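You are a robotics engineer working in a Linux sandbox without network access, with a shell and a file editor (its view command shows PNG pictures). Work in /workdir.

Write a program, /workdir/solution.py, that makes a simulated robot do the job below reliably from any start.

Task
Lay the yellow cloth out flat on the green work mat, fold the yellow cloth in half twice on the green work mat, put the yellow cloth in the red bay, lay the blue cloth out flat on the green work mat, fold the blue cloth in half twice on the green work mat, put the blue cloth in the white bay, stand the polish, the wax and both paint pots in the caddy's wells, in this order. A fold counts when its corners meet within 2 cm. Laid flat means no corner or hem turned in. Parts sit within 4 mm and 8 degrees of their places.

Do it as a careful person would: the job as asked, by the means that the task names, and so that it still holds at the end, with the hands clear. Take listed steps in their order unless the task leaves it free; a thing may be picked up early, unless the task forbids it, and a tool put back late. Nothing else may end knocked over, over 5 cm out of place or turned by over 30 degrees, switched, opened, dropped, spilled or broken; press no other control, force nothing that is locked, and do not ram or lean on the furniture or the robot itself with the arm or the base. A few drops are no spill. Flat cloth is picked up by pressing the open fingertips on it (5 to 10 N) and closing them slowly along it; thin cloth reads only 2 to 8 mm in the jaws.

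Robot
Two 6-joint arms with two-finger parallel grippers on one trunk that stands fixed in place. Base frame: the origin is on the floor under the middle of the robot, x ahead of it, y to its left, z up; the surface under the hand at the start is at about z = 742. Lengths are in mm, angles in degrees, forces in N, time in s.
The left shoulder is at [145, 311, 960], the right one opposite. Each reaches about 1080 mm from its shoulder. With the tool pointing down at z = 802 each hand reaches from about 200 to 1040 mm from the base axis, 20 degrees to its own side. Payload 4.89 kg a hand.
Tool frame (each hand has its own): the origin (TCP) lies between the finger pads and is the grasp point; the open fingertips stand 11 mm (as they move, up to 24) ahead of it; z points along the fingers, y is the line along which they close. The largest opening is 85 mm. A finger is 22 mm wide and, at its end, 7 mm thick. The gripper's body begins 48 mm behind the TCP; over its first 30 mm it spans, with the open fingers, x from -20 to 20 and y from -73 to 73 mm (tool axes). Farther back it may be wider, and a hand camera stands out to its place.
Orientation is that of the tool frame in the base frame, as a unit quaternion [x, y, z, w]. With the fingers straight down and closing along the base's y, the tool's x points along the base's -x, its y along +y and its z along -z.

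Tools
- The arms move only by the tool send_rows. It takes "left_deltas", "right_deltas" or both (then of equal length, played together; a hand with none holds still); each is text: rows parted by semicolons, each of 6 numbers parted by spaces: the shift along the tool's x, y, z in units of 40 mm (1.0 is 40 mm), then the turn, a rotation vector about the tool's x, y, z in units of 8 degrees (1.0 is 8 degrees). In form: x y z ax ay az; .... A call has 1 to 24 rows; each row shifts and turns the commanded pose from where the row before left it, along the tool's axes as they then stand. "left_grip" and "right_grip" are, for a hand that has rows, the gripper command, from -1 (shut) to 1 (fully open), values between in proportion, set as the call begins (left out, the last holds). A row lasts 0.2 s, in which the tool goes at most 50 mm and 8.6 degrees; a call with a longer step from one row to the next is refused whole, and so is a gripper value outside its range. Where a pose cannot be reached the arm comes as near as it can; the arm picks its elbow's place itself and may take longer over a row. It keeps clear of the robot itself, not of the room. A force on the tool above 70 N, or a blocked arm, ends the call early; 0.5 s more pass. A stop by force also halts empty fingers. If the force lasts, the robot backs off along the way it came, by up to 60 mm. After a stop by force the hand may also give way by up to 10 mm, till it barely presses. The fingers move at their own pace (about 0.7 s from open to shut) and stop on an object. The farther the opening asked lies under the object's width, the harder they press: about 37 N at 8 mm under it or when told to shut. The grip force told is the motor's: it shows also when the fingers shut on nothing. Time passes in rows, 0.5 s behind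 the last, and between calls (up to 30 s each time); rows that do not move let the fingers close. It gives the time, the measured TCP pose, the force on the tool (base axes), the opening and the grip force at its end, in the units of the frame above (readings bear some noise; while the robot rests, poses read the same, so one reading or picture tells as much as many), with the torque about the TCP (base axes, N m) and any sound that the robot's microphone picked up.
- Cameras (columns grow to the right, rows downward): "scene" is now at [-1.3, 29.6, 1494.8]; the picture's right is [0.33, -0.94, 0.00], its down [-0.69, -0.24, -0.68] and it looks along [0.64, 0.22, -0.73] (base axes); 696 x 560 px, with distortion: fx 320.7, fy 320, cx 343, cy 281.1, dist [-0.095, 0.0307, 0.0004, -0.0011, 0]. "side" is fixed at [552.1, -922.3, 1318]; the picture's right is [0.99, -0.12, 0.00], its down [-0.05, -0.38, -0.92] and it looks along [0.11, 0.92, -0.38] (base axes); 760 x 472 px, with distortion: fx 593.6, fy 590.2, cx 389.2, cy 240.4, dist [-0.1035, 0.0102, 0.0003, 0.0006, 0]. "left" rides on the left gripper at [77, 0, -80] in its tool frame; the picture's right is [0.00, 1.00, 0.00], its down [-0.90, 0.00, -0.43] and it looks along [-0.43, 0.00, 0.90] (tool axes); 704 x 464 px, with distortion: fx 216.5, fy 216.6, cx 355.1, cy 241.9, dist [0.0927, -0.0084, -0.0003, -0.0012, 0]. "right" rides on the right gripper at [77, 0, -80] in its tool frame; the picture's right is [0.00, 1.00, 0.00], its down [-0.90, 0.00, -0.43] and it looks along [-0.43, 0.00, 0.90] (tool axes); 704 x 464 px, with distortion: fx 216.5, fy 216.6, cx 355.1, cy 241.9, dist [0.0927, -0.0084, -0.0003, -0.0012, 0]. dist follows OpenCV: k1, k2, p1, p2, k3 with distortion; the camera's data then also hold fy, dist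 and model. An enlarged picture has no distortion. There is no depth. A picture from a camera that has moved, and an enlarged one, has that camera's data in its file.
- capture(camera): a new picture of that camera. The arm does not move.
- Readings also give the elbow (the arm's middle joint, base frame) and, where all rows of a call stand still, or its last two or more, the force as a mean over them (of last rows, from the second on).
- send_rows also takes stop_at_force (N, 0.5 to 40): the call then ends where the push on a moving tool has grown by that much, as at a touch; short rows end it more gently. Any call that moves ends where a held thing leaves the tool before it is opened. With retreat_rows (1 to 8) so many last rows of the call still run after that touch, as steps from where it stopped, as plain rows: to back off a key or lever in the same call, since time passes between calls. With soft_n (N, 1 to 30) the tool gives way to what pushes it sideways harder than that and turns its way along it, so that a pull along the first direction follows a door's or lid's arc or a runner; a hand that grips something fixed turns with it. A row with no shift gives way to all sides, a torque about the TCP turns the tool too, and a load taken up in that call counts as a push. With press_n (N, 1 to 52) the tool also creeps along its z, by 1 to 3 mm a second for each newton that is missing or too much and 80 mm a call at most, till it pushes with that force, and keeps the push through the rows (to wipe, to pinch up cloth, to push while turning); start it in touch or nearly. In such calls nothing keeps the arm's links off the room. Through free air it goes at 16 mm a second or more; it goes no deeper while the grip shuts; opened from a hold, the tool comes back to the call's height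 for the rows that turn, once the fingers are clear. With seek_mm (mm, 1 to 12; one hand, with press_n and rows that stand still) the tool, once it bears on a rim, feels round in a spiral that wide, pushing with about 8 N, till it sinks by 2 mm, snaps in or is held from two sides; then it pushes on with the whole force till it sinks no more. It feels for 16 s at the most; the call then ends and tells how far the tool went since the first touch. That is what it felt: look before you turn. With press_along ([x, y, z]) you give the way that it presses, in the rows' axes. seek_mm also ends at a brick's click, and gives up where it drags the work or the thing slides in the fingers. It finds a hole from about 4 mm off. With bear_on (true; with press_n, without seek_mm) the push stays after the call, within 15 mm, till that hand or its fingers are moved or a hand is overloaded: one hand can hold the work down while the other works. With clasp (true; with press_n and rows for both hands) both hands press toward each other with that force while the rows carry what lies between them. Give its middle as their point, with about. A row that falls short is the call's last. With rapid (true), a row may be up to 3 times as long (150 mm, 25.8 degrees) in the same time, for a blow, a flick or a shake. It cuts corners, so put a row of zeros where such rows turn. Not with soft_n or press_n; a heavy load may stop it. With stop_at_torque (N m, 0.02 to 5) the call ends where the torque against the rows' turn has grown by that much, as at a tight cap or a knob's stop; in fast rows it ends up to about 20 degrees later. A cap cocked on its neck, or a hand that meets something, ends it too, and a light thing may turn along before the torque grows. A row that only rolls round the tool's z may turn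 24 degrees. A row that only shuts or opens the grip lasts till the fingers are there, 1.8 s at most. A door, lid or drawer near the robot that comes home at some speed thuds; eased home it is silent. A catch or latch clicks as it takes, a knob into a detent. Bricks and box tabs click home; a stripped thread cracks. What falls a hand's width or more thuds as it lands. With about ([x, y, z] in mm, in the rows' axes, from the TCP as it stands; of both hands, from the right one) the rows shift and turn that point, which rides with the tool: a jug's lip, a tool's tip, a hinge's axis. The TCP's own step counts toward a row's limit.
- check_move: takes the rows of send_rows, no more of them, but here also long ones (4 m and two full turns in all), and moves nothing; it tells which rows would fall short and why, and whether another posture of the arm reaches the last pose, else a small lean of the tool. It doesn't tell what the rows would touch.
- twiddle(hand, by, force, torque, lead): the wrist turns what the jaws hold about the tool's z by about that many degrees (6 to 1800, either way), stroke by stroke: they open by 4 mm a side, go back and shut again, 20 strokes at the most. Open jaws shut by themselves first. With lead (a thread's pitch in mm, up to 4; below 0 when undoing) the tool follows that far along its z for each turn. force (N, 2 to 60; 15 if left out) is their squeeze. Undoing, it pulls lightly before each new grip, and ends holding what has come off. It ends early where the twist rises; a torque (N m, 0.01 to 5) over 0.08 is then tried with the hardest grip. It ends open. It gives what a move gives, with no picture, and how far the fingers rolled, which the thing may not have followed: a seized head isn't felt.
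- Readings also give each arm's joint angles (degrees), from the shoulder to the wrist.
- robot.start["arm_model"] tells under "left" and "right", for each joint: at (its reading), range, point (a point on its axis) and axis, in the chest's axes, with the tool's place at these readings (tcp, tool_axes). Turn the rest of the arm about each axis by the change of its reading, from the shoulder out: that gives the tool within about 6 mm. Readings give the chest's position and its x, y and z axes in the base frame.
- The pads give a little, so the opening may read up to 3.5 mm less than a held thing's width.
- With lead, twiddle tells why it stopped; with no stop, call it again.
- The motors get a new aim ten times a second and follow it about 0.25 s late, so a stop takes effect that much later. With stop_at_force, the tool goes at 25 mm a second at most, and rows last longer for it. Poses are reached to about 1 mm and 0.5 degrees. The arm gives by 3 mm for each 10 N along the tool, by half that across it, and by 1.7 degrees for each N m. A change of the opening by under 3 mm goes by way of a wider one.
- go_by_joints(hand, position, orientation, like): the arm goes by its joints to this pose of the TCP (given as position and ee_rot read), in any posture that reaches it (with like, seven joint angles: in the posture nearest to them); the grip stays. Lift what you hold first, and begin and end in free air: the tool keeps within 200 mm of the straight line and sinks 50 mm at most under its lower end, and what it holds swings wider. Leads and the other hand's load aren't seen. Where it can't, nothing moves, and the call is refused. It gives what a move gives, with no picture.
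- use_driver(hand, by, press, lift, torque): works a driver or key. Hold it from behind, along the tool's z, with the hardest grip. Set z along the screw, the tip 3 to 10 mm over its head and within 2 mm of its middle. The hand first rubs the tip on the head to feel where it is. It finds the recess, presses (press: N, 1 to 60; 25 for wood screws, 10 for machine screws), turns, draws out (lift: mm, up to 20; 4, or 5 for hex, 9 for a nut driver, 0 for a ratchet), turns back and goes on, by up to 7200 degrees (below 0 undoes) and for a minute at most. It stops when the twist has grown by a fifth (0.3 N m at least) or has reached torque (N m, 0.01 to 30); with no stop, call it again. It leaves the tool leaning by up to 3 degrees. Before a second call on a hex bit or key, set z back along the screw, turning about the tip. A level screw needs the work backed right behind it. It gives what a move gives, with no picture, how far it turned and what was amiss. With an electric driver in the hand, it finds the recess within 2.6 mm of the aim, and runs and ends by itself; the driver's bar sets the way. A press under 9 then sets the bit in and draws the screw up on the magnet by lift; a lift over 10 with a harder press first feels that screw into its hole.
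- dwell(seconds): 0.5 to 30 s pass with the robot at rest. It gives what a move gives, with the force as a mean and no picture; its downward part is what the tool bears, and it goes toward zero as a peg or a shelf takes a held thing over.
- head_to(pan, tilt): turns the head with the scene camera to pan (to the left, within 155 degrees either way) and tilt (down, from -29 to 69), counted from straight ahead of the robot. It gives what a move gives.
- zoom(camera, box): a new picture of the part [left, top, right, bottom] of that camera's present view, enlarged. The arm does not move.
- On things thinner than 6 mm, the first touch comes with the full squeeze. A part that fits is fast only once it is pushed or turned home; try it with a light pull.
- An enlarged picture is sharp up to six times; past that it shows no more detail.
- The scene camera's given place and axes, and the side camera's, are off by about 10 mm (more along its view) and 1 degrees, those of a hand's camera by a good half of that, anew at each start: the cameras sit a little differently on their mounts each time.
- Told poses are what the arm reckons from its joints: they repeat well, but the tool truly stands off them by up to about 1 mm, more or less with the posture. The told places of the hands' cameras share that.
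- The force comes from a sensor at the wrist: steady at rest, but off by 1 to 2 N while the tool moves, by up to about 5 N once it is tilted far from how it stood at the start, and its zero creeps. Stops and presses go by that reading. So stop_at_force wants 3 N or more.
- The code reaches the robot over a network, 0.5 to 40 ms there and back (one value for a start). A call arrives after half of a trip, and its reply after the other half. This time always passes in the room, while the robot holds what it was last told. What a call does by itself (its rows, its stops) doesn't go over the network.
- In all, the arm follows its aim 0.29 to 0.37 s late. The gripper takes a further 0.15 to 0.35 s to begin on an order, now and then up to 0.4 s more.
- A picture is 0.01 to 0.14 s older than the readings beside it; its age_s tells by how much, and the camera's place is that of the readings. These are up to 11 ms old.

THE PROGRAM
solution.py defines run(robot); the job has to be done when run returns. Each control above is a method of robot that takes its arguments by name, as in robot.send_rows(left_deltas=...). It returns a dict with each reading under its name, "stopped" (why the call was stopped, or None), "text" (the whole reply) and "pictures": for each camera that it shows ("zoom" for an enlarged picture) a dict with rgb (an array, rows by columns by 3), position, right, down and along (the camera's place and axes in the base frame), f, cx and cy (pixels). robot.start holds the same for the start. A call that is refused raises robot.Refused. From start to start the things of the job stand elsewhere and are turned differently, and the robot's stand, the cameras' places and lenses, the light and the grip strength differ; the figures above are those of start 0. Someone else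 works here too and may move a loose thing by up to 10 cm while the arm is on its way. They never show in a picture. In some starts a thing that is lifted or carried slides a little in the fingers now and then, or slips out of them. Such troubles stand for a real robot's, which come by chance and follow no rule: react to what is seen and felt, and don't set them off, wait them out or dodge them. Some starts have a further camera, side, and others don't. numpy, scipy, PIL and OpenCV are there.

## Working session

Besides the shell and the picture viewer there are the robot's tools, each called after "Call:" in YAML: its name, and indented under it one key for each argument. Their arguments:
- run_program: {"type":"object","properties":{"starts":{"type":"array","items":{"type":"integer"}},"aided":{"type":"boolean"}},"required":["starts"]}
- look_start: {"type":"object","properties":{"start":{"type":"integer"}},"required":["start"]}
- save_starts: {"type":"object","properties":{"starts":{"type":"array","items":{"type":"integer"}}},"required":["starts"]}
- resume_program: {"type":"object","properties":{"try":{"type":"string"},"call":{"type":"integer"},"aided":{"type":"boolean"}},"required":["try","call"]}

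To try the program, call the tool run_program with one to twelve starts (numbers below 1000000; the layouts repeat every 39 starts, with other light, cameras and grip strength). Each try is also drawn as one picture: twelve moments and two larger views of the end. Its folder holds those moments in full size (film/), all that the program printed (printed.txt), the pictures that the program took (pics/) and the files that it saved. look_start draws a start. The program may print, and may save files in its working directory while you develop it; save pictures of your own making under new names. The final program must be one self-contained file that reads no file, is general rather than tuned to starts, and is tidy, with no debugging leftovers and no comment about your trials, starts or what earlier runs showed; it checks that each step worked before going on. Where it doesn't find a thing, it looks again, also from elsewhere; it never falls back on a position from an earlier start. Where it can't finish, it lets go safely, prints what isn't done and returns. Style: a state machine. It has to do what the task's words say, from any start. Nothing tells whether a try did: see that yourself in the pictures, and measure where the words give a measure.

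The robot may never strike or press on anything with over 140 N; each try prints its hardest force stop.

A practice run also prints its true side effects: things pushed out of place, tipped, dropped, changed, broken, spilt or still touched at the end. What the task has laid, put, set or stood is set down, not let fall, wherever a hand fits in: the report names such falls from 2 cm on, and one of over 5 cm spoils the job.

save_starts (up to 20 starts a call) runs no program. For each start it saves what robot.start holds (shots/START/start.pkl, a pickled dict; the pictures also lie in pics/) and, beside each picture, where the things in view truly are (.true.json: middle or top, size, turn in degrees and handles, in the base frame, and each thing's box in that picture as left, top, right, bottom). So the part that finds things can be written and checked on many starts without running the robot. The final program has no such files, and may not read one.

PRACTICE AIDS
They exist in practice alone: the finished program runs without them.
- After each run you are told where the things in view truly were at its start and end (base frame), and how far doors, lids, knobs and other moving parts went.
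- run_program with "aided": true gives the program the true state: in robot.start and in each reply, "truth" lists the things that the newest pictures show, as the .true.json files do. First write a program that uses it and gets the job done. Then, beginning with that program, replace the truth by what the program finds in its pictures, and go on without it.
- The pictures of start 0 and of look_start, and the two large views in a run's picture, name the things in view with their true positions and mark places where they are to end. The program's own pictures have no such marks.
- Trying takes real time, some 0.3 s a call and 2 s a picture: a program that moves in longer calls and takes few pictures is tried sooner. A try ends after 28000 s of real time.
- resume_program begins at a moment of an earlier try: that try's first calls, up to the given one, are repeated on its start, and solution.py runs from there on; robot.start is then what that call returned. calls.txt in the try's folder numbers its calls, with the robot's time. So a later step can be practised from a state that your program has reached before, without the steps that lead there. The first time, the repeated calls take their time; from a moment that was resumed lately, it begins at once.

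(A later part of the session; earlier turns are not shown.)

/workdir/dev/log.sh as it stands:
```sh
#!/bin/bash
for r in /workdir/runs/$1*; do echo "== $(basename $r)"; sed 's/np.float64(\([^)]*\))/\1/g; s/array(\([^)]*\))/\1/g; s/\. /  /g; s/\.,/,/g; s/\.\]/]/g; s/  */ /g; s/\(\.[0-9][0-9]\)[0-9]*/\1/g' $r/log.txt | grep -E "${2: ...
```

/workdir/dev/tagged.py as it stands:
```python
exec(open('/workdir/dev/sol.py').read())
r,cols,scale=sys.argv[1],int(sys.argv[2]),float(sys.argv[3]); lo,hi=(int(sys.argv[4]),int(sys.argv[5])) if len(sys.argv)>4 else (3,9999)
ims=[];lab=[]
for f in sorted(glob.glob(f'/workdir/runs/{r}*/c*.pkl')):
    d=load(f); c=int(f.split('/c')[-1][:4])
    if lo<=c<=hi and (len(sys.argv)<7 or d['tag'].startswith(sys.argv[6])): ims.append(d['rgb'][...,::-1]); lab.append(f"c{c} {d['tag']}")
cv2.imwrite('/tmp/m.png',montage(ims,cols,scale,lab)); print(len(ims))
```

Call:
resume_program:
  try: "037_start3"
  call: 131
  aided: true

```text
start 3: the program crashed; ended at 262 s after 25 calls; force stops 0; side effects: pk yellow cloth is still touched; picture: runs/049_start3/film.png
truly, at the start (base frame, mm): yellow cloth middle [577.0, 703.0, 756.0], its own corners [[480.0, 740.0, 741.0], [544.0, 689.0, 741.0], [641.0, 622.0, 741.0], [671.0, 777.0, 742.0]], 30% lying open; green work mat top [640.0, 245.0, 742.0], turned -90.0 degrees; red bay top [539.0, 53.0, 746.0], turned -90.0 degrees; blue cloth middle [812.0, 651.0, 760.0], its own corners [[738.0, 684.0, 742.0], [803.0, 614.0, 740.0], [829.0, 606.0, 799.0], [817.0, 724.0, 741.0]], 25% lying open; white bay top [767.0, 53.0, 746.0], turned -90.0 degrees; polish bottle middle [688.0, 466.0, 786.0], turned -144.0 degrees; wax tin middle [761.0, 314.0, 760.0], turned 63.0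 degrees; paint pot middle [783.0, 449.0, 762.0], turned 24.0 degrees; paint pot middle [746.0, 232.0, 762.0], turned 134.0 degrees; polishing caddy middle [653.0, 53.0, 752.0], turned -90.0 degrees; instruction sheet middle [535.0, -200.0, 750.0], its own corners [[423.0, -138.0, 750.0], [438.0, -285.0, 750.0], [647.0, -263.0, 750.0], [632.0, -116.0, 750.0]], 100% lying open
truly, at the end (base frame, mm): yellow cloth middle [593.0, 332.0, 762.0], its own corners [[656.0, 432.0, 755.0], [594.0, 229.0, 798.0], [577.0, 253.0, 758.0], [658.0, 432.0, 746.0]], 35% lying open; green work mat top [640.0, 245.0, 742.0], turned -90.0 degrees; red bay top [539.0, 53.0, 746.0], turned -90.0 degrees; blue cloth middle [812.0, 651.0, 760.0], its own corners [[738.0, 684.0, 742.0], [803.0, 614.0, 740.0], [829.0, 606.0, 799.0], [817.0, 724.0, 741.0]], 25% lying open; white bay top [767.0, 53.0, 746.0], turned -90.0 degrees; polish bottle middle [915.0, 434.0, 784.0], turned -144.0 degrees; wax tin middle [914.0, 274.0, 758.0], turned 62.0 degrees; paint pot middle [916.0, 354.0, 760.0], turned 24.0 degrees; paint pot middle [916.0, 194.0, 760.0], turned 134.0 degrees; polishing caddy middle [653.0, 53.0, 752.0], turned -90.0 degrees
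truly, parts that move: parts scale tare button slides from 0 (shut) to 2 (open) mm: -0 at the start, -0 to -0 on the way, -0 at the end
Traceback (most recent call last):
  File "solution.py", line 1435, in run
    C.carry([st(a) for a in np.radians([18,35,50,70,90])],rest=0); TRUE(C,'up'); DBG(OC(S).ravel(),A.force(LEFT),A.force(RIGHT))
    ~~~~~~~^^^^^^^^^^^^^^^^^^^^^^^^^^^^^^^^^^^^^^^^^^^^^^^^^^^^^^
  File "solution.py", line 959, in carry
    raise Slipped("the cloth has left the fingers")
<run_path>.Slipped: the cloth has left the fingers
```

```bash
cd /workdir; dev/log.sh 049; rm -f /tmp/m.png; python3 dev/tagged.py 049_start3 4 0.5
```

```text
== 049_start3
[3 230s] [534.2 181.2 661.2 184 659.2 436.6 532.8 438.6] [127 252.6 126.5 257.4] [2.6 2.8 0.9 2.6] [656 434 12 658 187 6 658 186 1 657 434 4]
[9 242s] scoop right 24.4 [-0.7 -0.5 5.7]
[10 244s] scoop right 9.7 [1.8 0.9 4.3]
[11 245s] scoop right 2.1 [-1.2 0 5.9]
[13 250s] TEXT ['left hand out of reach, approached as far as the arm can: row 8 (row 8: the arm would meet the other arm; short by 14.0 mm and 0.0 degrees)']
[13 250s] SHORT left [599.2 178.8 50 0.2 -0 45 ] [ 1.1 0.7 13.2 0.2 0.2 0.2]
[14 251s] TEXT ['left hand out of reach, approached as far as the arm can: row 1 (row 1: the arm would meet the other arm; short by 10.0 mm and 0.0 degrees)']
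[14 251s] SHORT left [599.2 178.8 15 0.2 -0 45 ] [ 1.1 0.9 48.4 0.2 0.2 0.1]
[16 251s] gap 5.26 [ 0.5 -1 0.7] [656 434 12 657 187 6 659 187 1 657 434 4]
[17 252s] TEXT ['left hand out of reach, approached as far as the arm can: row 1 (row 1: the arm would meet the other arm; short by 8.0 mm and 0.0 degrees)']
[17 252s] SHORT left [599.1 215.8 15 0.2 -0 45 ] [ 1.2 -36.1 48.4 0.2 0.2 0.1]
[18 252s] gap 5.26 [ 0.3 -1.1 1.1] [656 434 12 657 187 6 659 187 1 657 434 4]
[21 255s] [ 0.5 -0.9 1.8] [656 434 12 659 188 2 660 187 1 657 434 4]
[24 258s] 0.0 [ 0.1 -0.6 1.2] [656 434 12 659 188 4 660 187 1 657 434 4]
7
```

View /tmp/m.png

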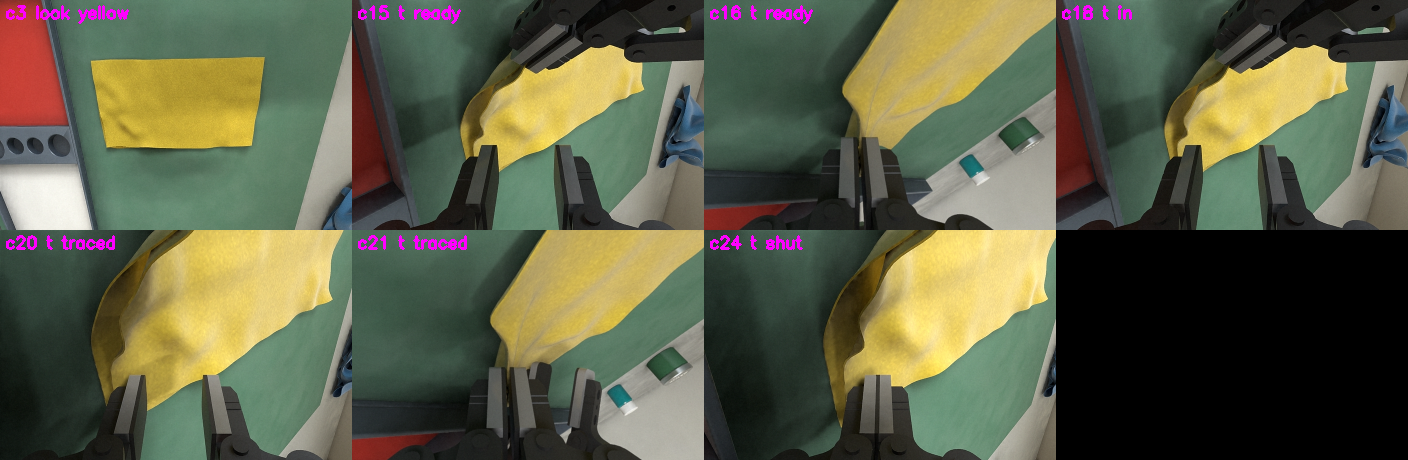

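```bash
cd /workdir && ls && ls src dev && wc -l src/*.py && cat src/a_core.py
```

```text
dev
pics
runs
shots
solution.py
src
start0
dev:
corners.py
dbg.py
e1.py
e10.py
e11.py
e12.py
e13.py
e14.py
e15.py
e16.py
e17.py
e18.py
e19.py
e2.py
e20.py
e21.py
e22.py
e23.py
e24.py
e25.py
e26.py
e27.py
e3.py
e4.py
e5.py
e6.py
e7.py
e8.py
e9.py
ed.py
kin.py
last.sh
ld.py
lib0.py
lib1.py
lib2.py
log.sh
looks.py
main.py
mk.sh
montage.py
pick.py
res.py
sol.py
tab.py
tab2.py
tagged.py
tail.sh
vis.py

src:
a_core.py
b_survey.py
c_things.py
d_outline.py
e_bench.py
f_cloth.py
g_job.py
  332 src/a_core.py
  111 src/b_survey.py
   97 src/c_things.py
   94 src/d_outline.py
  229 src/e_bench.py
  334 src/f_cloth.py
  134 src/g_job.py
 1331 total
import itertools
from collections import namedtuple

import cv2
import numpy as np
from scipy.ndimage import gaussian_filter1d, maximum_filter1d
from scipy.optimize import least_squares
from scipy.spatial.transform import Rotation

LEFT, RIGHT = "left", "right"
HANDS = (LEFT, RIGHT)
MAT_Z = 742.0
MAT_HALF = np.array([227.0, 309.0])
WALL_OFFSET = 545.0             # from the mat's middle to the wall on its left
WORK_FAR = 198.0                # the cloths need the mat up to so far behind its middle
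TIP = 24.0                      # the shut fingertips' lead over the TCP
CLEAR = 115.0                   # fingertips so high pass over all that stands on the table
SQUARE = np.array([[-1.0, -1.0], [1.0, -1.0], [1.0, 1.0], [-1.0, 1.0]])


# ---------------------------------------------------------------- geometry

def norm(v):
    return float(np.linalg.norm(v))


def unit(v):
    return np.asarray(v, float) / max(norm(v), 1e-9)


def bearing(v):
    return float(np.degrees(np.arctan2(v[1], v[0])))


def heading(degrees):
    return np.array([np.cos(np.radians(degrees)), np.sin(np.radians(degrees))])


def across(v):
    """The plane vector turned by a quarter turn to the left."""
    return np.array([-v[1], v[0]])


def wrap(degrees, period=360.0):
    return (degrees + period / 2) % period - period / 2


def turned(points, degrees):
    x = heading(degrees)
    return np.asarray(points, float) @ np.array([x, across(x)])


def gap_to_segment(points, a, b):
    points = np.asarray(points, float)
    share = np.clip((points - a) @ (b - a) / max(norm(b - a) ** 2, 1e-9), 0, 1)
    return np.linalg.norm(points - a - share[..., None] * (b - a), axis=-1)


def at_height(points, height):
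    """Plane points as points in space, so high over the mat."""
    points = np.asarray(points, float)
    z = np.broadcast_to(MAT_Z + height, points.shape[:-1])
    return np.concatenate([points, z[..., None]], axis=-1)


def pose(xy, height, yaw=0.0, pitch=0.0, roll=0.0):
    """A hand's pose: the place of the shut fingertips, their height over the mat, and angles.

    At yaw 0 the fingers close along y and the camera is on the robot's side. Pitch swings the
    fingertips forward about the closing line, roll swings them to the left along it.
    """
    return np.array([xy[0], xy[1], height, yaw, pitch, roll], float)


def raised(p, by):
    return p + np.array([0, 0, by, 0, 0, 0])


def shifted(p, by):
    return p + np.array([by[0], by[1], 0, 0, 0, 0])


RIGHT_REST = pose([400, -400], 200, 60)
DOWNWARD = np.diag([-1.0, 1.0, -1.0])
HAND_BALLS = np.array([[0, 0, 8, 25], [0, 0, -30, 48], [0, 0, -70, 62], [0, 0, -130, 48], [0, 0, -185, 50],
                       [0, 0, -242, 65], [77, 0, -80, 35]], float)      # in the tool's axes, with radius


def tool_frame(p):
    """The TCP and the tool's axes for a pose."""
    axes = Rotation.from_euler("ZYX", [p[3], -p[4], p[5]], degrees=True).as_matrix() @ DOWNWARD
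    return at_height(p[:2], p[2]) - TIP * axes[:, 2], axes


def tilted(p, lean):
    """The pose with the fingertips swung toward a plane direction, by its length in degrees."""
    turn = Rotation.from_rotvec([lean[1], -lean[0], 0], degrees=True).as_matrix()
    yaw, nod, roll = Rotation.from_matrix(turn @ tool_frame(p)[1] @ DOWNWARD).as_euler("ZYX", degrees=True)
    return pose(p, p[2], p[3] + wrap(yaw - p[3]), -nod, roll)


def arm_shape(hand, p):
    """The arm's azimuth, its stretch from shoulder to wrist, and the wrist housing's place."""
    side = 1 if hand == LEFT else -1
    shoulder = np.array([60.0, 420.0 * side, 960.0])
    tcp, axes = tool_frame(p)
    wrist = tcp - 242 * axes[:, 2] - shoulder
    azimuth = bearing(wrist) + side * np.degrees(np.arcsin(134 / max(norm(wrist[:2]), 134)))
    lateral = np.append(heading(azimuth + 90), 0)
    housing = wrist + 134 * side * lateral - 100 * unit(np.cross(axes[:, 2], lateral))
    return azimuth, norm(housing), shoulder + housing


def hand_gap(poses):
    """The room between the two hands, each taken as a chain of balls."""
    chains = []
    for hand, p in poses.items():
        tcp, axes = tool_frame(p)
        chains.append(np.vstack([tcp + HAND_BALLS[:, :3] @ axes.T, arm_shape(hand, p)[2]]))
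    radii = np.append(HAND_BALLS[:, 3], 65)
    return (np.linalg.norm(chains[0][:, None] - chains[1], axis=-1) - radii[:, None] - radii).min()


# ---------------------------------------------------------------- the arms

class Setback(Exception):
    """A step did not come off; the job goes on from a fresh look."""


class Slipped(Setback):
    """What a hand held has left it."""


class Arms:
    """Moves the hands through poses and keeps the newest readings."""

    def __init__(self, robot):
        self.robot = robot
        self.readings = dict(robot.start)
        self.aims = {hand: self.pose(hand) for hand in HANDS}
        self.wall_y = np.inf

    def width(self, hand):
        return self.readings[hand + "_width"]

    def force(self, hand):
        """The force on the hand; as a mean, where the last call ended at rest."""
        return np.array(self.readings.get(hand + "_mean force", self.readings[hand + "_wrist_force"]), float)

    def pose(self, hand):
        axes = Rotation.from_quat(self.readings[hand + "_ee_rot"]).as_matrix()
        tips = np.array(self.readings[hand + "_position"]) + TIP * axes[:, 2]
        yaw, nod, roll = Rotation.from_matrix(axes @ DOWNWARD).as_euler("ZYX", degrees=True)
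        p = pose(tips, tips[2] - MAT_Z, yaw, -nod, roll)
        azimuth = arm_shape(hand, p)[0]
        p[3] = azimuth + wrap(yaw - azimuth)
        return p

    def reaches(self, hand, p):
        """Whether the arm gets to the pose, with wrist, fingers and camera clear of the wall."""
        azimuth, stretch, housing = arm_shape(hand, p)
        tcp, axes = tool_frame(p)
        outermost = max(housing[1] + 75, (tcp + axes @ [90, 0, -90])[1] + 40,
                        (tcp - 242 * axes[:, 2])[1] + 70, tcp[1] + 80)
        return 150 < stretch < 805 and abs(p[3] - azimuth) < 160 and outermost < self.wall_y

    def leaned(self, hand, p):
        """The pose, with the tool leaning as far from or toward the arm's base as reach needs."""
        radial = np.r_[0, 0, 0, 0, heading(arm_shape(hand, p)[0] - p[3])]
        for lean in sorted(range(-44, 45, 4), key=abs):
            if self.reaches(hand, p + lean * radial):
                return p + lean * radial
        return None

    def pitched(self, hand, poses, most=32):
        """The poses with the least common pitch that brings them all within reach."""
        for pitch in sorted(range(-most, most + 1, 4), key=abs):
            tried = [p + [0, 0, 0, 0, pitch, 0] for p in poses]
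            if all(self.reaches(hand, p) for p in tried):
                return tried
        return None

    def follow(self, stations, step=45.0, opening=None, rest=1, **options):
        """Takes the hands through stations ({hand: pose}, optionally with its own "step").

        Returns why the robot stopped early, if that was asked for; other stops are setbacks.
        """
        hands = [h for h in HANDS if any(h in station for station in stations)]
        tracks = {h: [self.aims[h]] for h in hands}
        for station in stations:
            ends = {h: (tracks[h][-1], station.get(h, tracks[h][-1])) for h in hands}
            count = max(max(norm(b[:3] - a[:3]) / station.get("step", step),
                            np.abs(b[3:] - a[3:]).sum() / 8.4) for a, b in ends.values())
            for h, (a, b) in ends.items():
                tracks[h].extend(np.linspace(a, b, int(np.ceil(count)) + 1)[1:])
        tracks = {h: track + [track[-1]] * rest for h, track in tracks.items()}
        for first in range(0, len(tracks[hands[0]]) - 1, 24):
            why = self._send({h: track[first:first + 25] for h, track in tracks.items()}, opening, options)
            if why and "as was asked" in why:
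                return why
            if why:
                raise (Slipped if "left the tool" in why else Setback)(why)
        return None

    def move(self, hand, *poses, **options):
        return self.follow([{hand: p} for p in poses], **options)

    def travel(self, goals, opening=None, rest=1):
        """Takes hands up, over the things on the table and down to their goals ({hand: pose})."""
        def aloft(hand, p):
            high = raised(p, max(CLEAR - p[2], 0))
            leaned = self.leaned(hand, high)
            return high if leaned is None else leaned

        self.follow([{h: aloft(h, self.aims[h]) for h in goals},
                     {h: aloft(h, p) for h, p in goals.items()}, goals], opening=opening, rest=rest)

    def stay(self, hands, rows=1, opening=None, **options):
        """Holds still, while the fingers move or the tool presses."""
        return self.follow([{h: self.aims[h] for h in hands}], opening=opening, rest=rows, **options)

    def feel(self, hand, goal, step, force):
        """Moves till the goal or a touch that a second try confirms; tells whether it touched."""
        touch = None
        while self.move(hand, goal, step=step, stop_at_force=force):
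            if touch is not None and norm(self.pose(hand)[:3] - goal[:3]) > norm(touch - goal[:3]) - 1.5:
                return True
            touch = self.pose(hand)[:3]
        return False

    @staticmethod
    def _deltas(tracks):
        texts = {}
        for hand, track in tracks.items():
            frames = [tool_frame(p) for p in track]
            rows = [np.r_[axes.T @ (to - tcp) / 40,
                          Rotation.from_matrix(axes.T @ to_axes).as_rotvec(degrees=True) / 8]
                    for (tcp, axes), (to, to_axes) in zip(frames, frames[1:])]
            texts[hand + "_deltas"] = "; ".join(" ".join(f"{v:.4f}" for v in row) for row in rows)
        return texts

    def _send(self, tracks, opening, options):
        call = {**self._deltas(tracks), **options}
        if opening is not None:
            call.update({hand + "_grip": float(np.clip(opening / 42.5 - 1, -1, 1)) for hand in tracks})
        reply = self.robot.send_rows(**call)
        self.readings = reply
        self.aims.update({hand: track[-1] for hand, track in tracks.items()})
        for hand in HANDS:
            reached = self.pose(hand)
            if hand in tracks and not reply["stopped"] and norm(reached - self.aims[hand]) > 6: DBG('   SHORT', hand, self.aims[hand], reached - self.aims[hand])
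            if reply["stopped"] or hand in tracks and ("press_n" in options or norm(reached - self.aims[hand]) > 4):
                self.aims[hand] = reached
        return reply["stopped"]


# ---------------------------------------------------------------- pictures

class View:
    """A picture with its camera; mount corrects the told place and axes (mm, degrees)."""

    def __init__(self, picture, mount=np.zeros(6)):
        self.picture = picture
        told = np.column_stack([picture["right"], picture["down"], picture["along"]])
        self.place = np.asarray(picture["position"]) + told @ mount[:3]
        self.axes = told @ Rotation.from_rotvec(mount[3:], degrees=True).as_matrix()
        self.focal = np.array([picture["f"], picture.get("fy", picture["f"])])
        self.centre = np.array([picture["cx"], picture["cy"]])
        self.dist = np.asarray(picture.get("dist", np.zeros(5)), float)
        self.rgb = np.ascontiguousarray(picture["rgb"])
        self.size = np.array(self.rgb.shape[1::-1])

    def _distort(self, ideal):
        k1, k2, p1, p2, k3 = self.dist
        x, y = ideal[..., 0], ideal[..., 1]
        r2 = np.minimum(x * x + y * y, 5.0)
        gain = 1 + r2 * (k1 + r2 * (k2 + r2 * k3))
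        return np.stack([x * gain + 2 * p1 * x * y + p2 * (r2 + 2 * x * x),
                         y * gain + 2 * p2 * x * y + p1 * (r2 + 2 * y * y)], axis=-1)

    def pixels(self, points):
        local = (np.asarray(points, float) - self.place) @ self.axes
        ideal = np.clip(local[..., :2] / np.maximum(local[..., 2:], 1e-3), -20, 20)
        return self._distort(ideal) * self.focal + self.centre

    def ground(self, pixels, height=0.0):
        """Where the pixels' rays meet the level so high over the mat."""
        seen = (np.asarray(pixels, float) - self.centre) / self.focal
        ideal = seen.copy()
        for _ in range(12 if self.dist.any() else 0):
            ideal += 0.8 * (seen - self._distort(ideal))
        rays = ideal @ self.axes[:, :2].T + self.axes[:, 2]
        drop = np.minimum(rays[..., 2:], -1e-3)
        return self.place[:2] + rays[..., :2] * (MAT_Z + height - self.place[2]) / drop

    def shows(self, points):
        """Which of the points lie within the picture."""
        uv = self.pixels(points)
        return ((uv > 2) & (uv < self.size - 3)).all(axis=-1)

    def sample(self, points, image=None, outside=0):
        """The picture's values (or those of an image like it) at a 2-D array of points."""
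        uv = self.pixels(points).astype(np.float32)
        return cv2.remap(self.rgb if image is None else image, uv[..., 0], uv[..., 1],
                         cv2.INTER_LINEAR, borderValue=outside)


class Eye:
    """The left hand's camera."""

    def __init__(self, arms):
        self.arms = arms
        self.mount = np.zeros(6)
        self.lens = arms.robot.capture(camera=LEFT)["pictures"][LEFT]
        tcp, axes = tool_frame(arms.pose(LEFT))
        self.seat = {name: axes.T @ self.lens[name] for name in ("right", "down", "along")}
        self.offset = axes.T @ (self.lens["position"] - tcp)

    def whole(self):
        return View(self.arms.robot.capture(camera=LEFT)["pictures"][LEFT], self.mount)

    def enlarged(self, centre, half, height=0.0):
        """An enlarged picture of the level square round the centre."""
        tcp, axes = tool_frame(self.arms.pose(LEFT))
        camera = {**self.lens, **{name: axes @ v for name, v in self.seat.items()},
                  "position": tcp + axes @ self.offset}
        view = View(camera, self.mount)
        pixels = view.pixels(at_height(centre + half * SQUARE, height))
        low = np.clip(pixels.min(axis=0), 0, view.size - 40)
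        high = np.clip(pixels.max(axis=0), low + 40, view.size)
        reply = self.arms.robot.zoom(camera=LEFT, box=[int(v) for v in (*low, *high)])
        return View(reply["pictures"]["zoom"], self.mount)
```

```bash
cd /workdir && cat src/f_cloth.py
```

```text
# ---------------------------------------------------------------- handling a cloth

LANE_Y = 80.0                   # the middle of the strip of the mat on which cloths are laid
HEAPS = {"yellow": (-60, 340), "blue": (140, 340)}      # where to look first, in the mat's frame
OUTWARD = {LEFT: 1, RIGHT: -1}
SPLAY = {LEFT: 15.0, RIGHT: 25.0}

# Ways to lay what hangs from the hands: advance, height, the fingertips' trailing lean, mm a row.
TRAIL_WAY = ((0, 370, 0, 12), (30, 335, 0, 22), (110, 290, 0, 22), (210, 205, 0, 22), (340, 50, 15, 22),
             (370, 15, 20, 22))
SPREAD_WAY = ((0, 285, 0, 12), (25, 240, 0, 15), (75, 195, 5, 18), (165, 120, 15, 22), (270, 35, 30, 22),
              (310, 10, 30, 12))
FOLD_WAY = ((0, 138, 0, 25), (1, 136, 0, 0.7), (15, 112, 0, 14), (50, 88, 12, 16), (100, 50, 30, 16),
            (135, 21, 30, 16), (150, 12, 30, 10))
SECOND_FOLD_WAY = ((0, 130, 0, 25), (1, 128, 0, 0.7), (15, 106, 0, 14), (50, 82, 12, 16), (100, 46, 32, 16),
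                   (130, 26, 40, 16), (145, 17, 40, 10))
WRIST_NEAR = 312.0              # a wrist nearer than this meets the trunk


def tip_retreat(opening):
    """How far the open fingertips stand back from the shut ones."""
    return np.interp(opening, [25, 40, 60, 85], [0, 1.4, 4.8, 13])


def placed(hold, frame, height, lean=(0, 0)):
    """The poses of hands that stand as the hold ({hand: pose}) says within a frame."""
    return {h: tilted(pose(frame.at(p[:2]), height, p[3] + frame.yaw, p[4]), lean) for h, p in hold.items()}


def laying(hold, start, direction, way):
    """The stations that lay a hanging cloth from a start frame on, along a direction in that frame."""
    ahead, stations = turned(direction, start.yaw), []
    for advance, height, lean, step in way:
        place = start.centre + advance * ahead
        if ahead[0] < -0.7:
            lean = min(lean, np.degrees((place[0] - WRIST_NEAR) / 266))
        stations.append({**placed(hold, Frame(place, start.yaw), height, -lean * ahead), "step": step})
    return stations


def abreast(span):
    """The hold of two hands side by side, leaning apart."""
    return {h: pose([0, OUTWARD[h] * span / 2], 0, -90 * OUTWARD[h], SPLAY[h]) for h in HANDS}


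class Cloth:
    """Spreads, folds and puts away the cloth of one colour."""

    def __init__(self, bench, colour):
        self.bench, self.arms, self.colour = bench, bench.arms, colour
        self.outline = None
        self.random = np.random.default_rng(0)

    def look(self, centre, half, height, level=2.0):
        """Takes the outline from above, with the hands clear of the cloth."""
        bench = self.bench
        poses = [pose(centre + [45, 0], h) for h in range(height, height - 101, -20)]
        above = next((p for p in poses if self.arms.reaches(LEFT, p)), None)
        above = bench.vantage(poses[-1][:2], poses[-1][2]) if above is None else above
        self.arms.travel({LEFT: above, RIGHT: bench.aside()}, 85)
        SPY[0].tag = 'look ' + self.colour  # DBG
        rim = cloth_rim(bench.eye.enlarged(centre, half), self.colour, centre, half + 100, bench.caddy, level)
        SPY[0].tag = ''  # DBG
        self.outline = None if rim is None else Outline(rim)
        return self.outline

    def find(self, offsets):
        """Looks for the cloth at these places of the mat, and again where it lies off the picture's middle."""
        for centre in self.bench.mat.at(offsets):
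            for _ in range(3):
                if self.look(centre, 225, 330) is None:
                    break
                if np.abs(self.outline.rim - centre).max() < 185:
                    return self.outline
                offset = self.bench.mat.offsets((self.outline.rim.min(axis=0) + self.outline.rim.max(axis=0)) / 2)
                centre, last = self.bench.mat.at(np.clip(offset, [-200, -200], [150, 350])), centre
                if norm(centre - last) < 30:
                    return self.outline
        if self.outline is None:
            raise Setback(f"the {self.colour} cloth is not to be seen")
        return self.outline

    def within_reach(self, stations):
        return all(self.arms.reaches(h, s[h]) for s in stations for h in HANDS if h in s)

    def carry(self, stations, rest=1):
        """Takes the held cloth through stations, with the tools leaning where reach needs it."""
        hands = [h for h in HANDS if h in stations[0]]
        for station, hand in itertools.product(stations, hands):
            leaned = self.arms.leaned(hand, station[hand])
            station[hand] = station[hand] if leaned is None else leaned
        self.arms.follow(stations, rest=rest)
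        if min(self.arms.width(h) for h in hands) < 1.0:
            raise Slipped("the cloth has left the fingers")

    def press(self, grips, force):
        """Sets the fingertips on the cloth and lowers them till they push with that force.

        An arm that is drawn in is stiff, and pushes less.
        """
        arms = self.arms
        touch = {h: raised(p, 2 + 11 * np.sin(np.radians(abs(p[4])))) for h, p in grips.items()}
        wanted = {h: np.interp(arm_shape(h, p)[1], [300, 500], [3.5, force]) for h, p in grips.items()}
        arms.follow([{h: raised(p, 9) for h, p in touch.items()}], step=20, rest=4)
        free = {h: arms.force(h)[2] for h in grips}
        arms.follow([touch], step=3, stop_at_force=8, rest=3)
        for _ in range(10):
            lack = {h: wanted[h] - arms.force(h)[2] + free[h] for h in grips if arms.aims[h][2] > touch[h][2] - 9}
            lack = {h: newtons for h, newtons in lack.items() if not -3 < newtons < 1}
            if not lack:
                return
            arms.follow([{h: raised(arms.aims[h], -np.clip(newtons / 3.5, -1, 2.5)) for h, newtons in lack.items()}],
                        rest=3)

    def pinch(self, grips, opening=30.0, force=5.5, steps=1):
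        """Presses the open fingertips on the cloth and closes them along it."""
        arms = self.arms
        arms.travel({h: raised(p, 55) for h, p in grips.items()}, opening, rest=0)
        for extra in (0.0, 2.0):
            self.press(grips, force + extra)
            widths = np.linspace(opening, 0, steps + 1)
            for last, width in zip(widths, widths[1:]):
                arms.follow([{h: raised(arms.aims[h], tip_retreat(last) - tip_retreat(max(width, 30)))
                              for h in grips}], opening=width)
            DBG('   shut', *[(h[0], round(arm_shape(h, p)[1]), round(p[4]), round(arms.pose(h)[2], 1), arms.force(h)[2], arms.width(h)) for h, p in grips.items()])
            grips = {h: p for h, p in grips.items() if arms.width(h) < 1.5}
            if not grips:
                return
            arms.follow([{h: raised(p, 25) for h, p in grips.items()}], step=8, opening=opening, rest=0)
        raise Setback("the fingers missed the cloth")

    def regrip(self, grips):
        """Lifts a pinched ridge a little and takes it deeper, till the pads squeeze all its layers."""
        arms = self.arms
        for _ in range(3):
            arms.follow([{h: raised(p, 25) for h, p in grips.items()}], step=12)
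            TRUE(self, 'lifted')  # DBG
            for hand in HANDS:
                arms.stay([hand], opening=16)
                arms.move(hand, raised(grips[hand], 7), step=8)
                arms.stay([hand], opening=0)
            TRUE(self, 'regrip')  # DBG
            if max(arms.width(h) for h in HANDS) < 4.5:
                return

    def let_go(self, hands, opening=30.0):
        """Opens the fingers, draws them back along themselves and lifts them."""
        arms = self.arms
        arms.stay(hands, 3, opening=opening)
        back = {h: arms.aims[h] - np.r_[tool_frame(arms.aims[h])[1][:, 2] * 30, 0, 0, 0] for h in hands}
        arms.follow([back, {h: raised(p, 25) for h, p in back.items()}], step=15, rest=0)

    def grip_at(self, hand, place, inward, natural):
        """What speaks against pinching there along the inward direction, and the pose for it."""
        ideal = natural + wrap(bearing(inward) + 90 - natural, 180)
        choices = []
        for turn in range(-45, 46, 15) if self.bench.room_at(place) else ():
            ends = self.arms.pitched(hand, [pose(place, h, ideal + turn) for h in (0, 60)])
            if ends is not None:
                heel = np.clip(ends[0][4], -8, 8) * heading(ideal + turn)
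                choices.append(((turn / 60) ** 2 + (ends[0][4] / 50) ** 2, shifted(ends[0], heel)))
        return min(choices, key=lambda choice: choice[0], default=(np.inf, None))

    def choose_point(self, bite=13.0):
        """The best grip for the left hand alone: at a likely corner, else anywhere on the cloth."""
        outline, choices = self.outline, []
        spots = [(v.place + bite * v.inward, v.inward, v.corner) for v in outline.vertices]
        for place in outline.rim[::40]:
            inward = unit(outline.frame.centre - place)
            spots += [(place + depth * inward, inward, -0.3 - depth / 100) for depth in (25, 60)]
        for place, inward, merit in spots:
            cost, grip = self.grip_at(LEFT, place, inward, 0)
            if grip is not None and outline.depth(place + 15 * inward) > 6:
                choices.append((merit - cost + self.random.normal(0, 0.15), grip))
        if not choices:
            raise Setback(f"the {self.colour} cloth is out of reach")
        return max(choices, key=lambda choice: choice[0])[1]

    def trail(self, grip):
        """Lifts the cloth by one point till it hangs, and trails it out across the mat."""
        mat = self.bench.mat
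        start = Frame(mat.at([-30, 330]), mat.yaw + 7)
        hold = {LEFT: pose([0, 0], 0, np.clip(grip[3] - start.yaw, -30, 30))}
        self.pinch({LEFT: grip})
        self.carry([{LEFT: pose(grip[:2] + share * (start.centre - grip[:2]), height, grip[3]), "step": step}
                    for share, height, step in ((0.1, 120, 25), (0.6, 370, 35))], rest=0)
        self.carry(laying(hold, start, [0, -1], TRAIL_WAY))
        self.let_go([LEFT])

    def choose_pair(self):
        """The best grips for both hands: at two likely corners, at best the ends of the far hem."""
        outline, choices = self.outline, []
        for right, left in itertools.permutations(outline.vertices, 2):
            span, turn = norm(left.place - right.place), wrap(bearing(left.place - right.place) - 90)
            if span < 135 or not -80 < turn < 100:
                continue
            costs, grips = zip(*(self.grip_at(h, v.place + 13 * v.inward, v.inward, turn - 90 * OUTWARD[h])
                                 for h, v in ((LEFT, left), (RIGHT, right))))
            hem = ramp(outline.waviness(left, right), 25, 10) * ramp(abs(span - 240), 45, 20)
            turns_over = (outline.rim.mean(axis=0) - left.place) @ heading(turn) < 0
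            merit = ((left.corner + right.corner) * (1 + 0.5 * hem) + (0.7 + 0.6 * turns_over) * hem
                     + min(span, 260) / 200 - 2 * left.corner * right.corner * ramp(span, 262, 280)
                     - sum(costs) - (turn / 150) ** 2 + self.random.normal(0, 0.1))
            if np.isfinite(merit) and hand_gap(dict(zip(HANDS, grips))) > 25:
                choices.append((merit, dict(zip(HANDS, grips))))
        return max(choices, key=lambda choice: choice[0])[1] if choices else None

    def spread(self, grips):
        """Lifts the cloth by two points, draws it out between them and lays it toward the robot."""
        mat = self.bench.mat
        line = grips[LEFT][:2] - grips[RIGHT][:2]
        middle, span, turn = grips[RIGHT][:2] + line / 2, norm(line) - 15, wrap(bearing(line) - 90 - mat.yaw)
        farthest = min(np.clip(790 - mat.centre[0], 140, 205), self.bench.free_depth() - 45)
        start = Frame(mat.at([farthest, LANE_Y]), mat.yaw)
        aloft, stations = placed(abreast(span), start, 0), []
        for share, height in ((0, 40), (0.1, 120), (0.25, 200), (0.5, 270), (0.75, 285), (1, 285)):
            frame = Frame(middle + share * (start.at([-40, 0]) - middle), mat.yaw + (1 - share) * turn)
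            stations.append({h: np.r_[p[:3], grips[h][3:] + share * (aloft[h][3:] - grips[h][3:])]
                             for h, p in placed(abreast(span), frame, height).items()} | {"step": 28})
        self.pinch(grips)
        self.carry(stations, rest=3)
        self.carry(laying(abreast(self.draw_out(span)), start, [-1, 0], SPREAD_WAY))
        self.let_go(HANDS)

    def draw_out(self, span):
        """Parts the hands till the cloth between them begins to pull; returns the span just short of that."""
        arms = self.arms
        line = unit(arms.aims[LEFT][:2] - arms.aims[RIGHT][:2])
        ends = {h: shifted(arms.aims[h], OUTWARD[h] * line * max(300 - span, 1) / 2) for h in HANDS}

        def pull():
            return (arms.force(RIGHT) - arms.force(LEFT))[:2] @ line / 2

        slack = pull()
        while arms.follow([ends], step=2, stop_at_force=2.5, rest=0):
            arms.stay(HANDS, 3)
            DBG('   pull', round(norm(arms.pose(LEFT)[:2] - arms.pose(RIGHT)[:2])), pull() - slack)
            if pull() - slack > 0.8:
                break
        DBG('   drawn', round(span), round(norm(arms.pose(LEFT)[:2] - arms.pose(RIGHT)[:2])), pull() - slack, [arms.width(h) for h in HANDS])
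        return norm(arms.pose(LEFT)[:2] - arms.pose(RIGHT)[:2]) - 5

    def dress(self, index):
        """Holds the cloth down, strokes a corner that lies turned in back out, and pats it."""
        arms, corner, gap = self.arms, self.outline.corners[index], self.outline.gaps[index]
        hand, helper = HANDS if index > 1 else HANDS[::-1]
        inward = unit(self.outline.frame.centre - corner)
        yaw = wrap(bearing(inward), 180) - 90 * OUTWARD[hand]
        way = arms.pitched(hand, [pose(corner + depth * inward, height, yaw) for depth, height in (
            (2 * gap + 28, 35), (2 * gap + 28, 3.5), (-15, 3.5), (-15, 25), (16, 25), (16, 6), (16, -3))], 12)
        hold = arms.leaned(helper, shifted(abreast(0)[helper], corner + 240 * inward))
        if way is None or hold is None or not self.bench.room_at(corner):
            return
        way = [raised(p, 11 * np.sin(np.radians(abs(p[4])))) for p in way]
        arms.travel({hand: way[0], helper: raised(hold, 14)}, 0, rest=0)
        arms.feel(helper, raised(hold, -2), 2, 3)
        arms.follow([{hand: p, "step": step} for p, step in zip(way[1:], (10, 6, 20, 20, 10))], rest=0)
        arms.move(hand, way[-1], step=2, stop_at_force=3, rest=0)

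    def fold(self, grips, frame, starts, direction, doubled=False):
        """Lifts the cloth by the line between two grips, so that it hangs folded, and lays it so."""
        course = SECOND_FOLD_WAY if doubled else FOLD_WAY
        hold = {h: pose(frame.offsets(p[:2]), 0, p[3] - frame.yaw, p[4]) for h, p in grips.items()}
        ways = (laying(hold, start, direction, course) for start in starts)
        way = next((way for way in ways if self.within_reach(way)), None)
        if way is None or not self.within_reach([grips]) or not all(self.bench.room_at(p[:2]) for p in grips.values()):
            raise Setback(f"the {self.colour} cloth lies out of reach for a fold")
        if doubled:
            self.pinch(grips, force=8.5)
            TRUE(self, 'pinched')  # DBG
            self.regrip(grips)
        else:
            self.pinch(grips)
        self.carry([{**placed(hold, frame, course[0][1]), "step": 16}], rest=0)
        TRUE(self, 'up')  # DBG
        self.carry(way)
        self.let_go(HANDS, 20 if doubled else 30)

    def midline(self, first):
        """The rim's points in the middles of a side and of the opposite one."""
        corners = np.roll(self.outline.corners, -first, axis=0)
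        ends = corners[:2].mean(axis=0), corners[2:].mean(axis=0)
        return [self.outline.crossing(end, ends[1] - ends[0]) for end in ends]

    def fold_once(self):
        """Folds the flat cloth to a strip across the mat, its hems on the far side."""
        mat = self.bench.mat
        right, left = self.midline(0)
        frame = Frame((right + left) / 2, bearing(left - right) - 90)
        grips = {h: pose(end - 12 * OUTWARD[h] * unit(left - right), 0, frame.yaw - 90 * OUTWARD[h])
                 for h, end in ((LEFT, left), (RIGHT, right))}
        farthest = min(185, self.bench.free_depth() - 35, 740 - mat.centre[0])
        starts = [Frame(mat.at([farthest - back, 65]), mat.yaw) for back in range(0, 61, 15)]
        self.fold(grips, frame, starts, [-1, 0])

    def fold_twice(self):
        """Folds the strip to a square whose new fold faces the cloth's bay."""
        mat = self.bench.mat
        far, near = self.midline(1)
        frame = Frame((near + far) / 2, bearing(far - near))
        grips = {LEFT: pose(far - 24 * unit(far - near), 0, frame.yaw, -20),
                 RIGHT: pose(near + 22 * unit(far - near), 0, frame.yaw, 20)}
        bay_x = mat.offsets(self.bench.caddy.at(BAYS[self.colour]))[0]
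        xs = np.arange(max(-130, 440 - mat.centre[0]), self.bench.free_depth() - 150, 15)
        starts = [Frame(mat.at([x, 150]), mat.yaw + np.clip((bay_x - x) / 4, -40, 40))
                  for x in sorted(xs, key=lambda x: abs(x - bay_x))]
        self.fold(grips, frame, starts, [0, -1], doubled=True)

    def put_away(self):
        """Takes the folded cloth by its last fold and trails it low over the rim into its bay."""
        arms, caddy = self.arms, self.bench.caddy
        bay = Frame(caddy.at(BAYS[self.colour]), caddy.yaw)
        edge = self.midline(0)[0]
        yaw = bearing(self.outline.corners[1] - self.outline.corners[0])
        inward = heading(yaw + 90)
        grip = pose(edge + 20 * inward, 13.4, yaw, 0, 35)
        arms.travel({LEFT: self.bench.vantage(self.bench.mat.at([-40, 230]), 200),
                     RIGHT: raised(shifted(grip, -20 * inward), 25)}, 30, rest=0)
        arms.follow([{RIGHT: shifted(grip, -20 * inward), "step": 8}, {RIGHT: grip, "step": 5}])
        arms.stay([RIGHT], 1, opening=0)
        DBG('   loop', arms.width(RIGHT))
        knots = np.array([grip[:2], grip[:2] - 60 * inward, bay.at([0, 170]), bay.at([0, -46])])
        shares = np.linspace(0, 1, 13)[1:, None]
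        weights = shares ** [0, 1, 2, 3] * (1 - shares) ** [3, 2, 1, 0] * [1, 3, 3, 1]
        tail, stations = grip[:2] + 60 * inward, []
        for place in weights @ knots:
            tail = place + 60 * unit(tail - place)
            height = min(50, 13 + 0.8 * norm(place - grip[:2]), 19 + 0.6 * norm(place - knots[-1]))
            stations.append({RIGHT: pose(place, height, bearing(tail - place) - 90, 0, 35), "step": 12})
        stations[-1][RIGHT][5] = 28
        self.carry(stations)
        self.let_go([RIGHT], 22)
```

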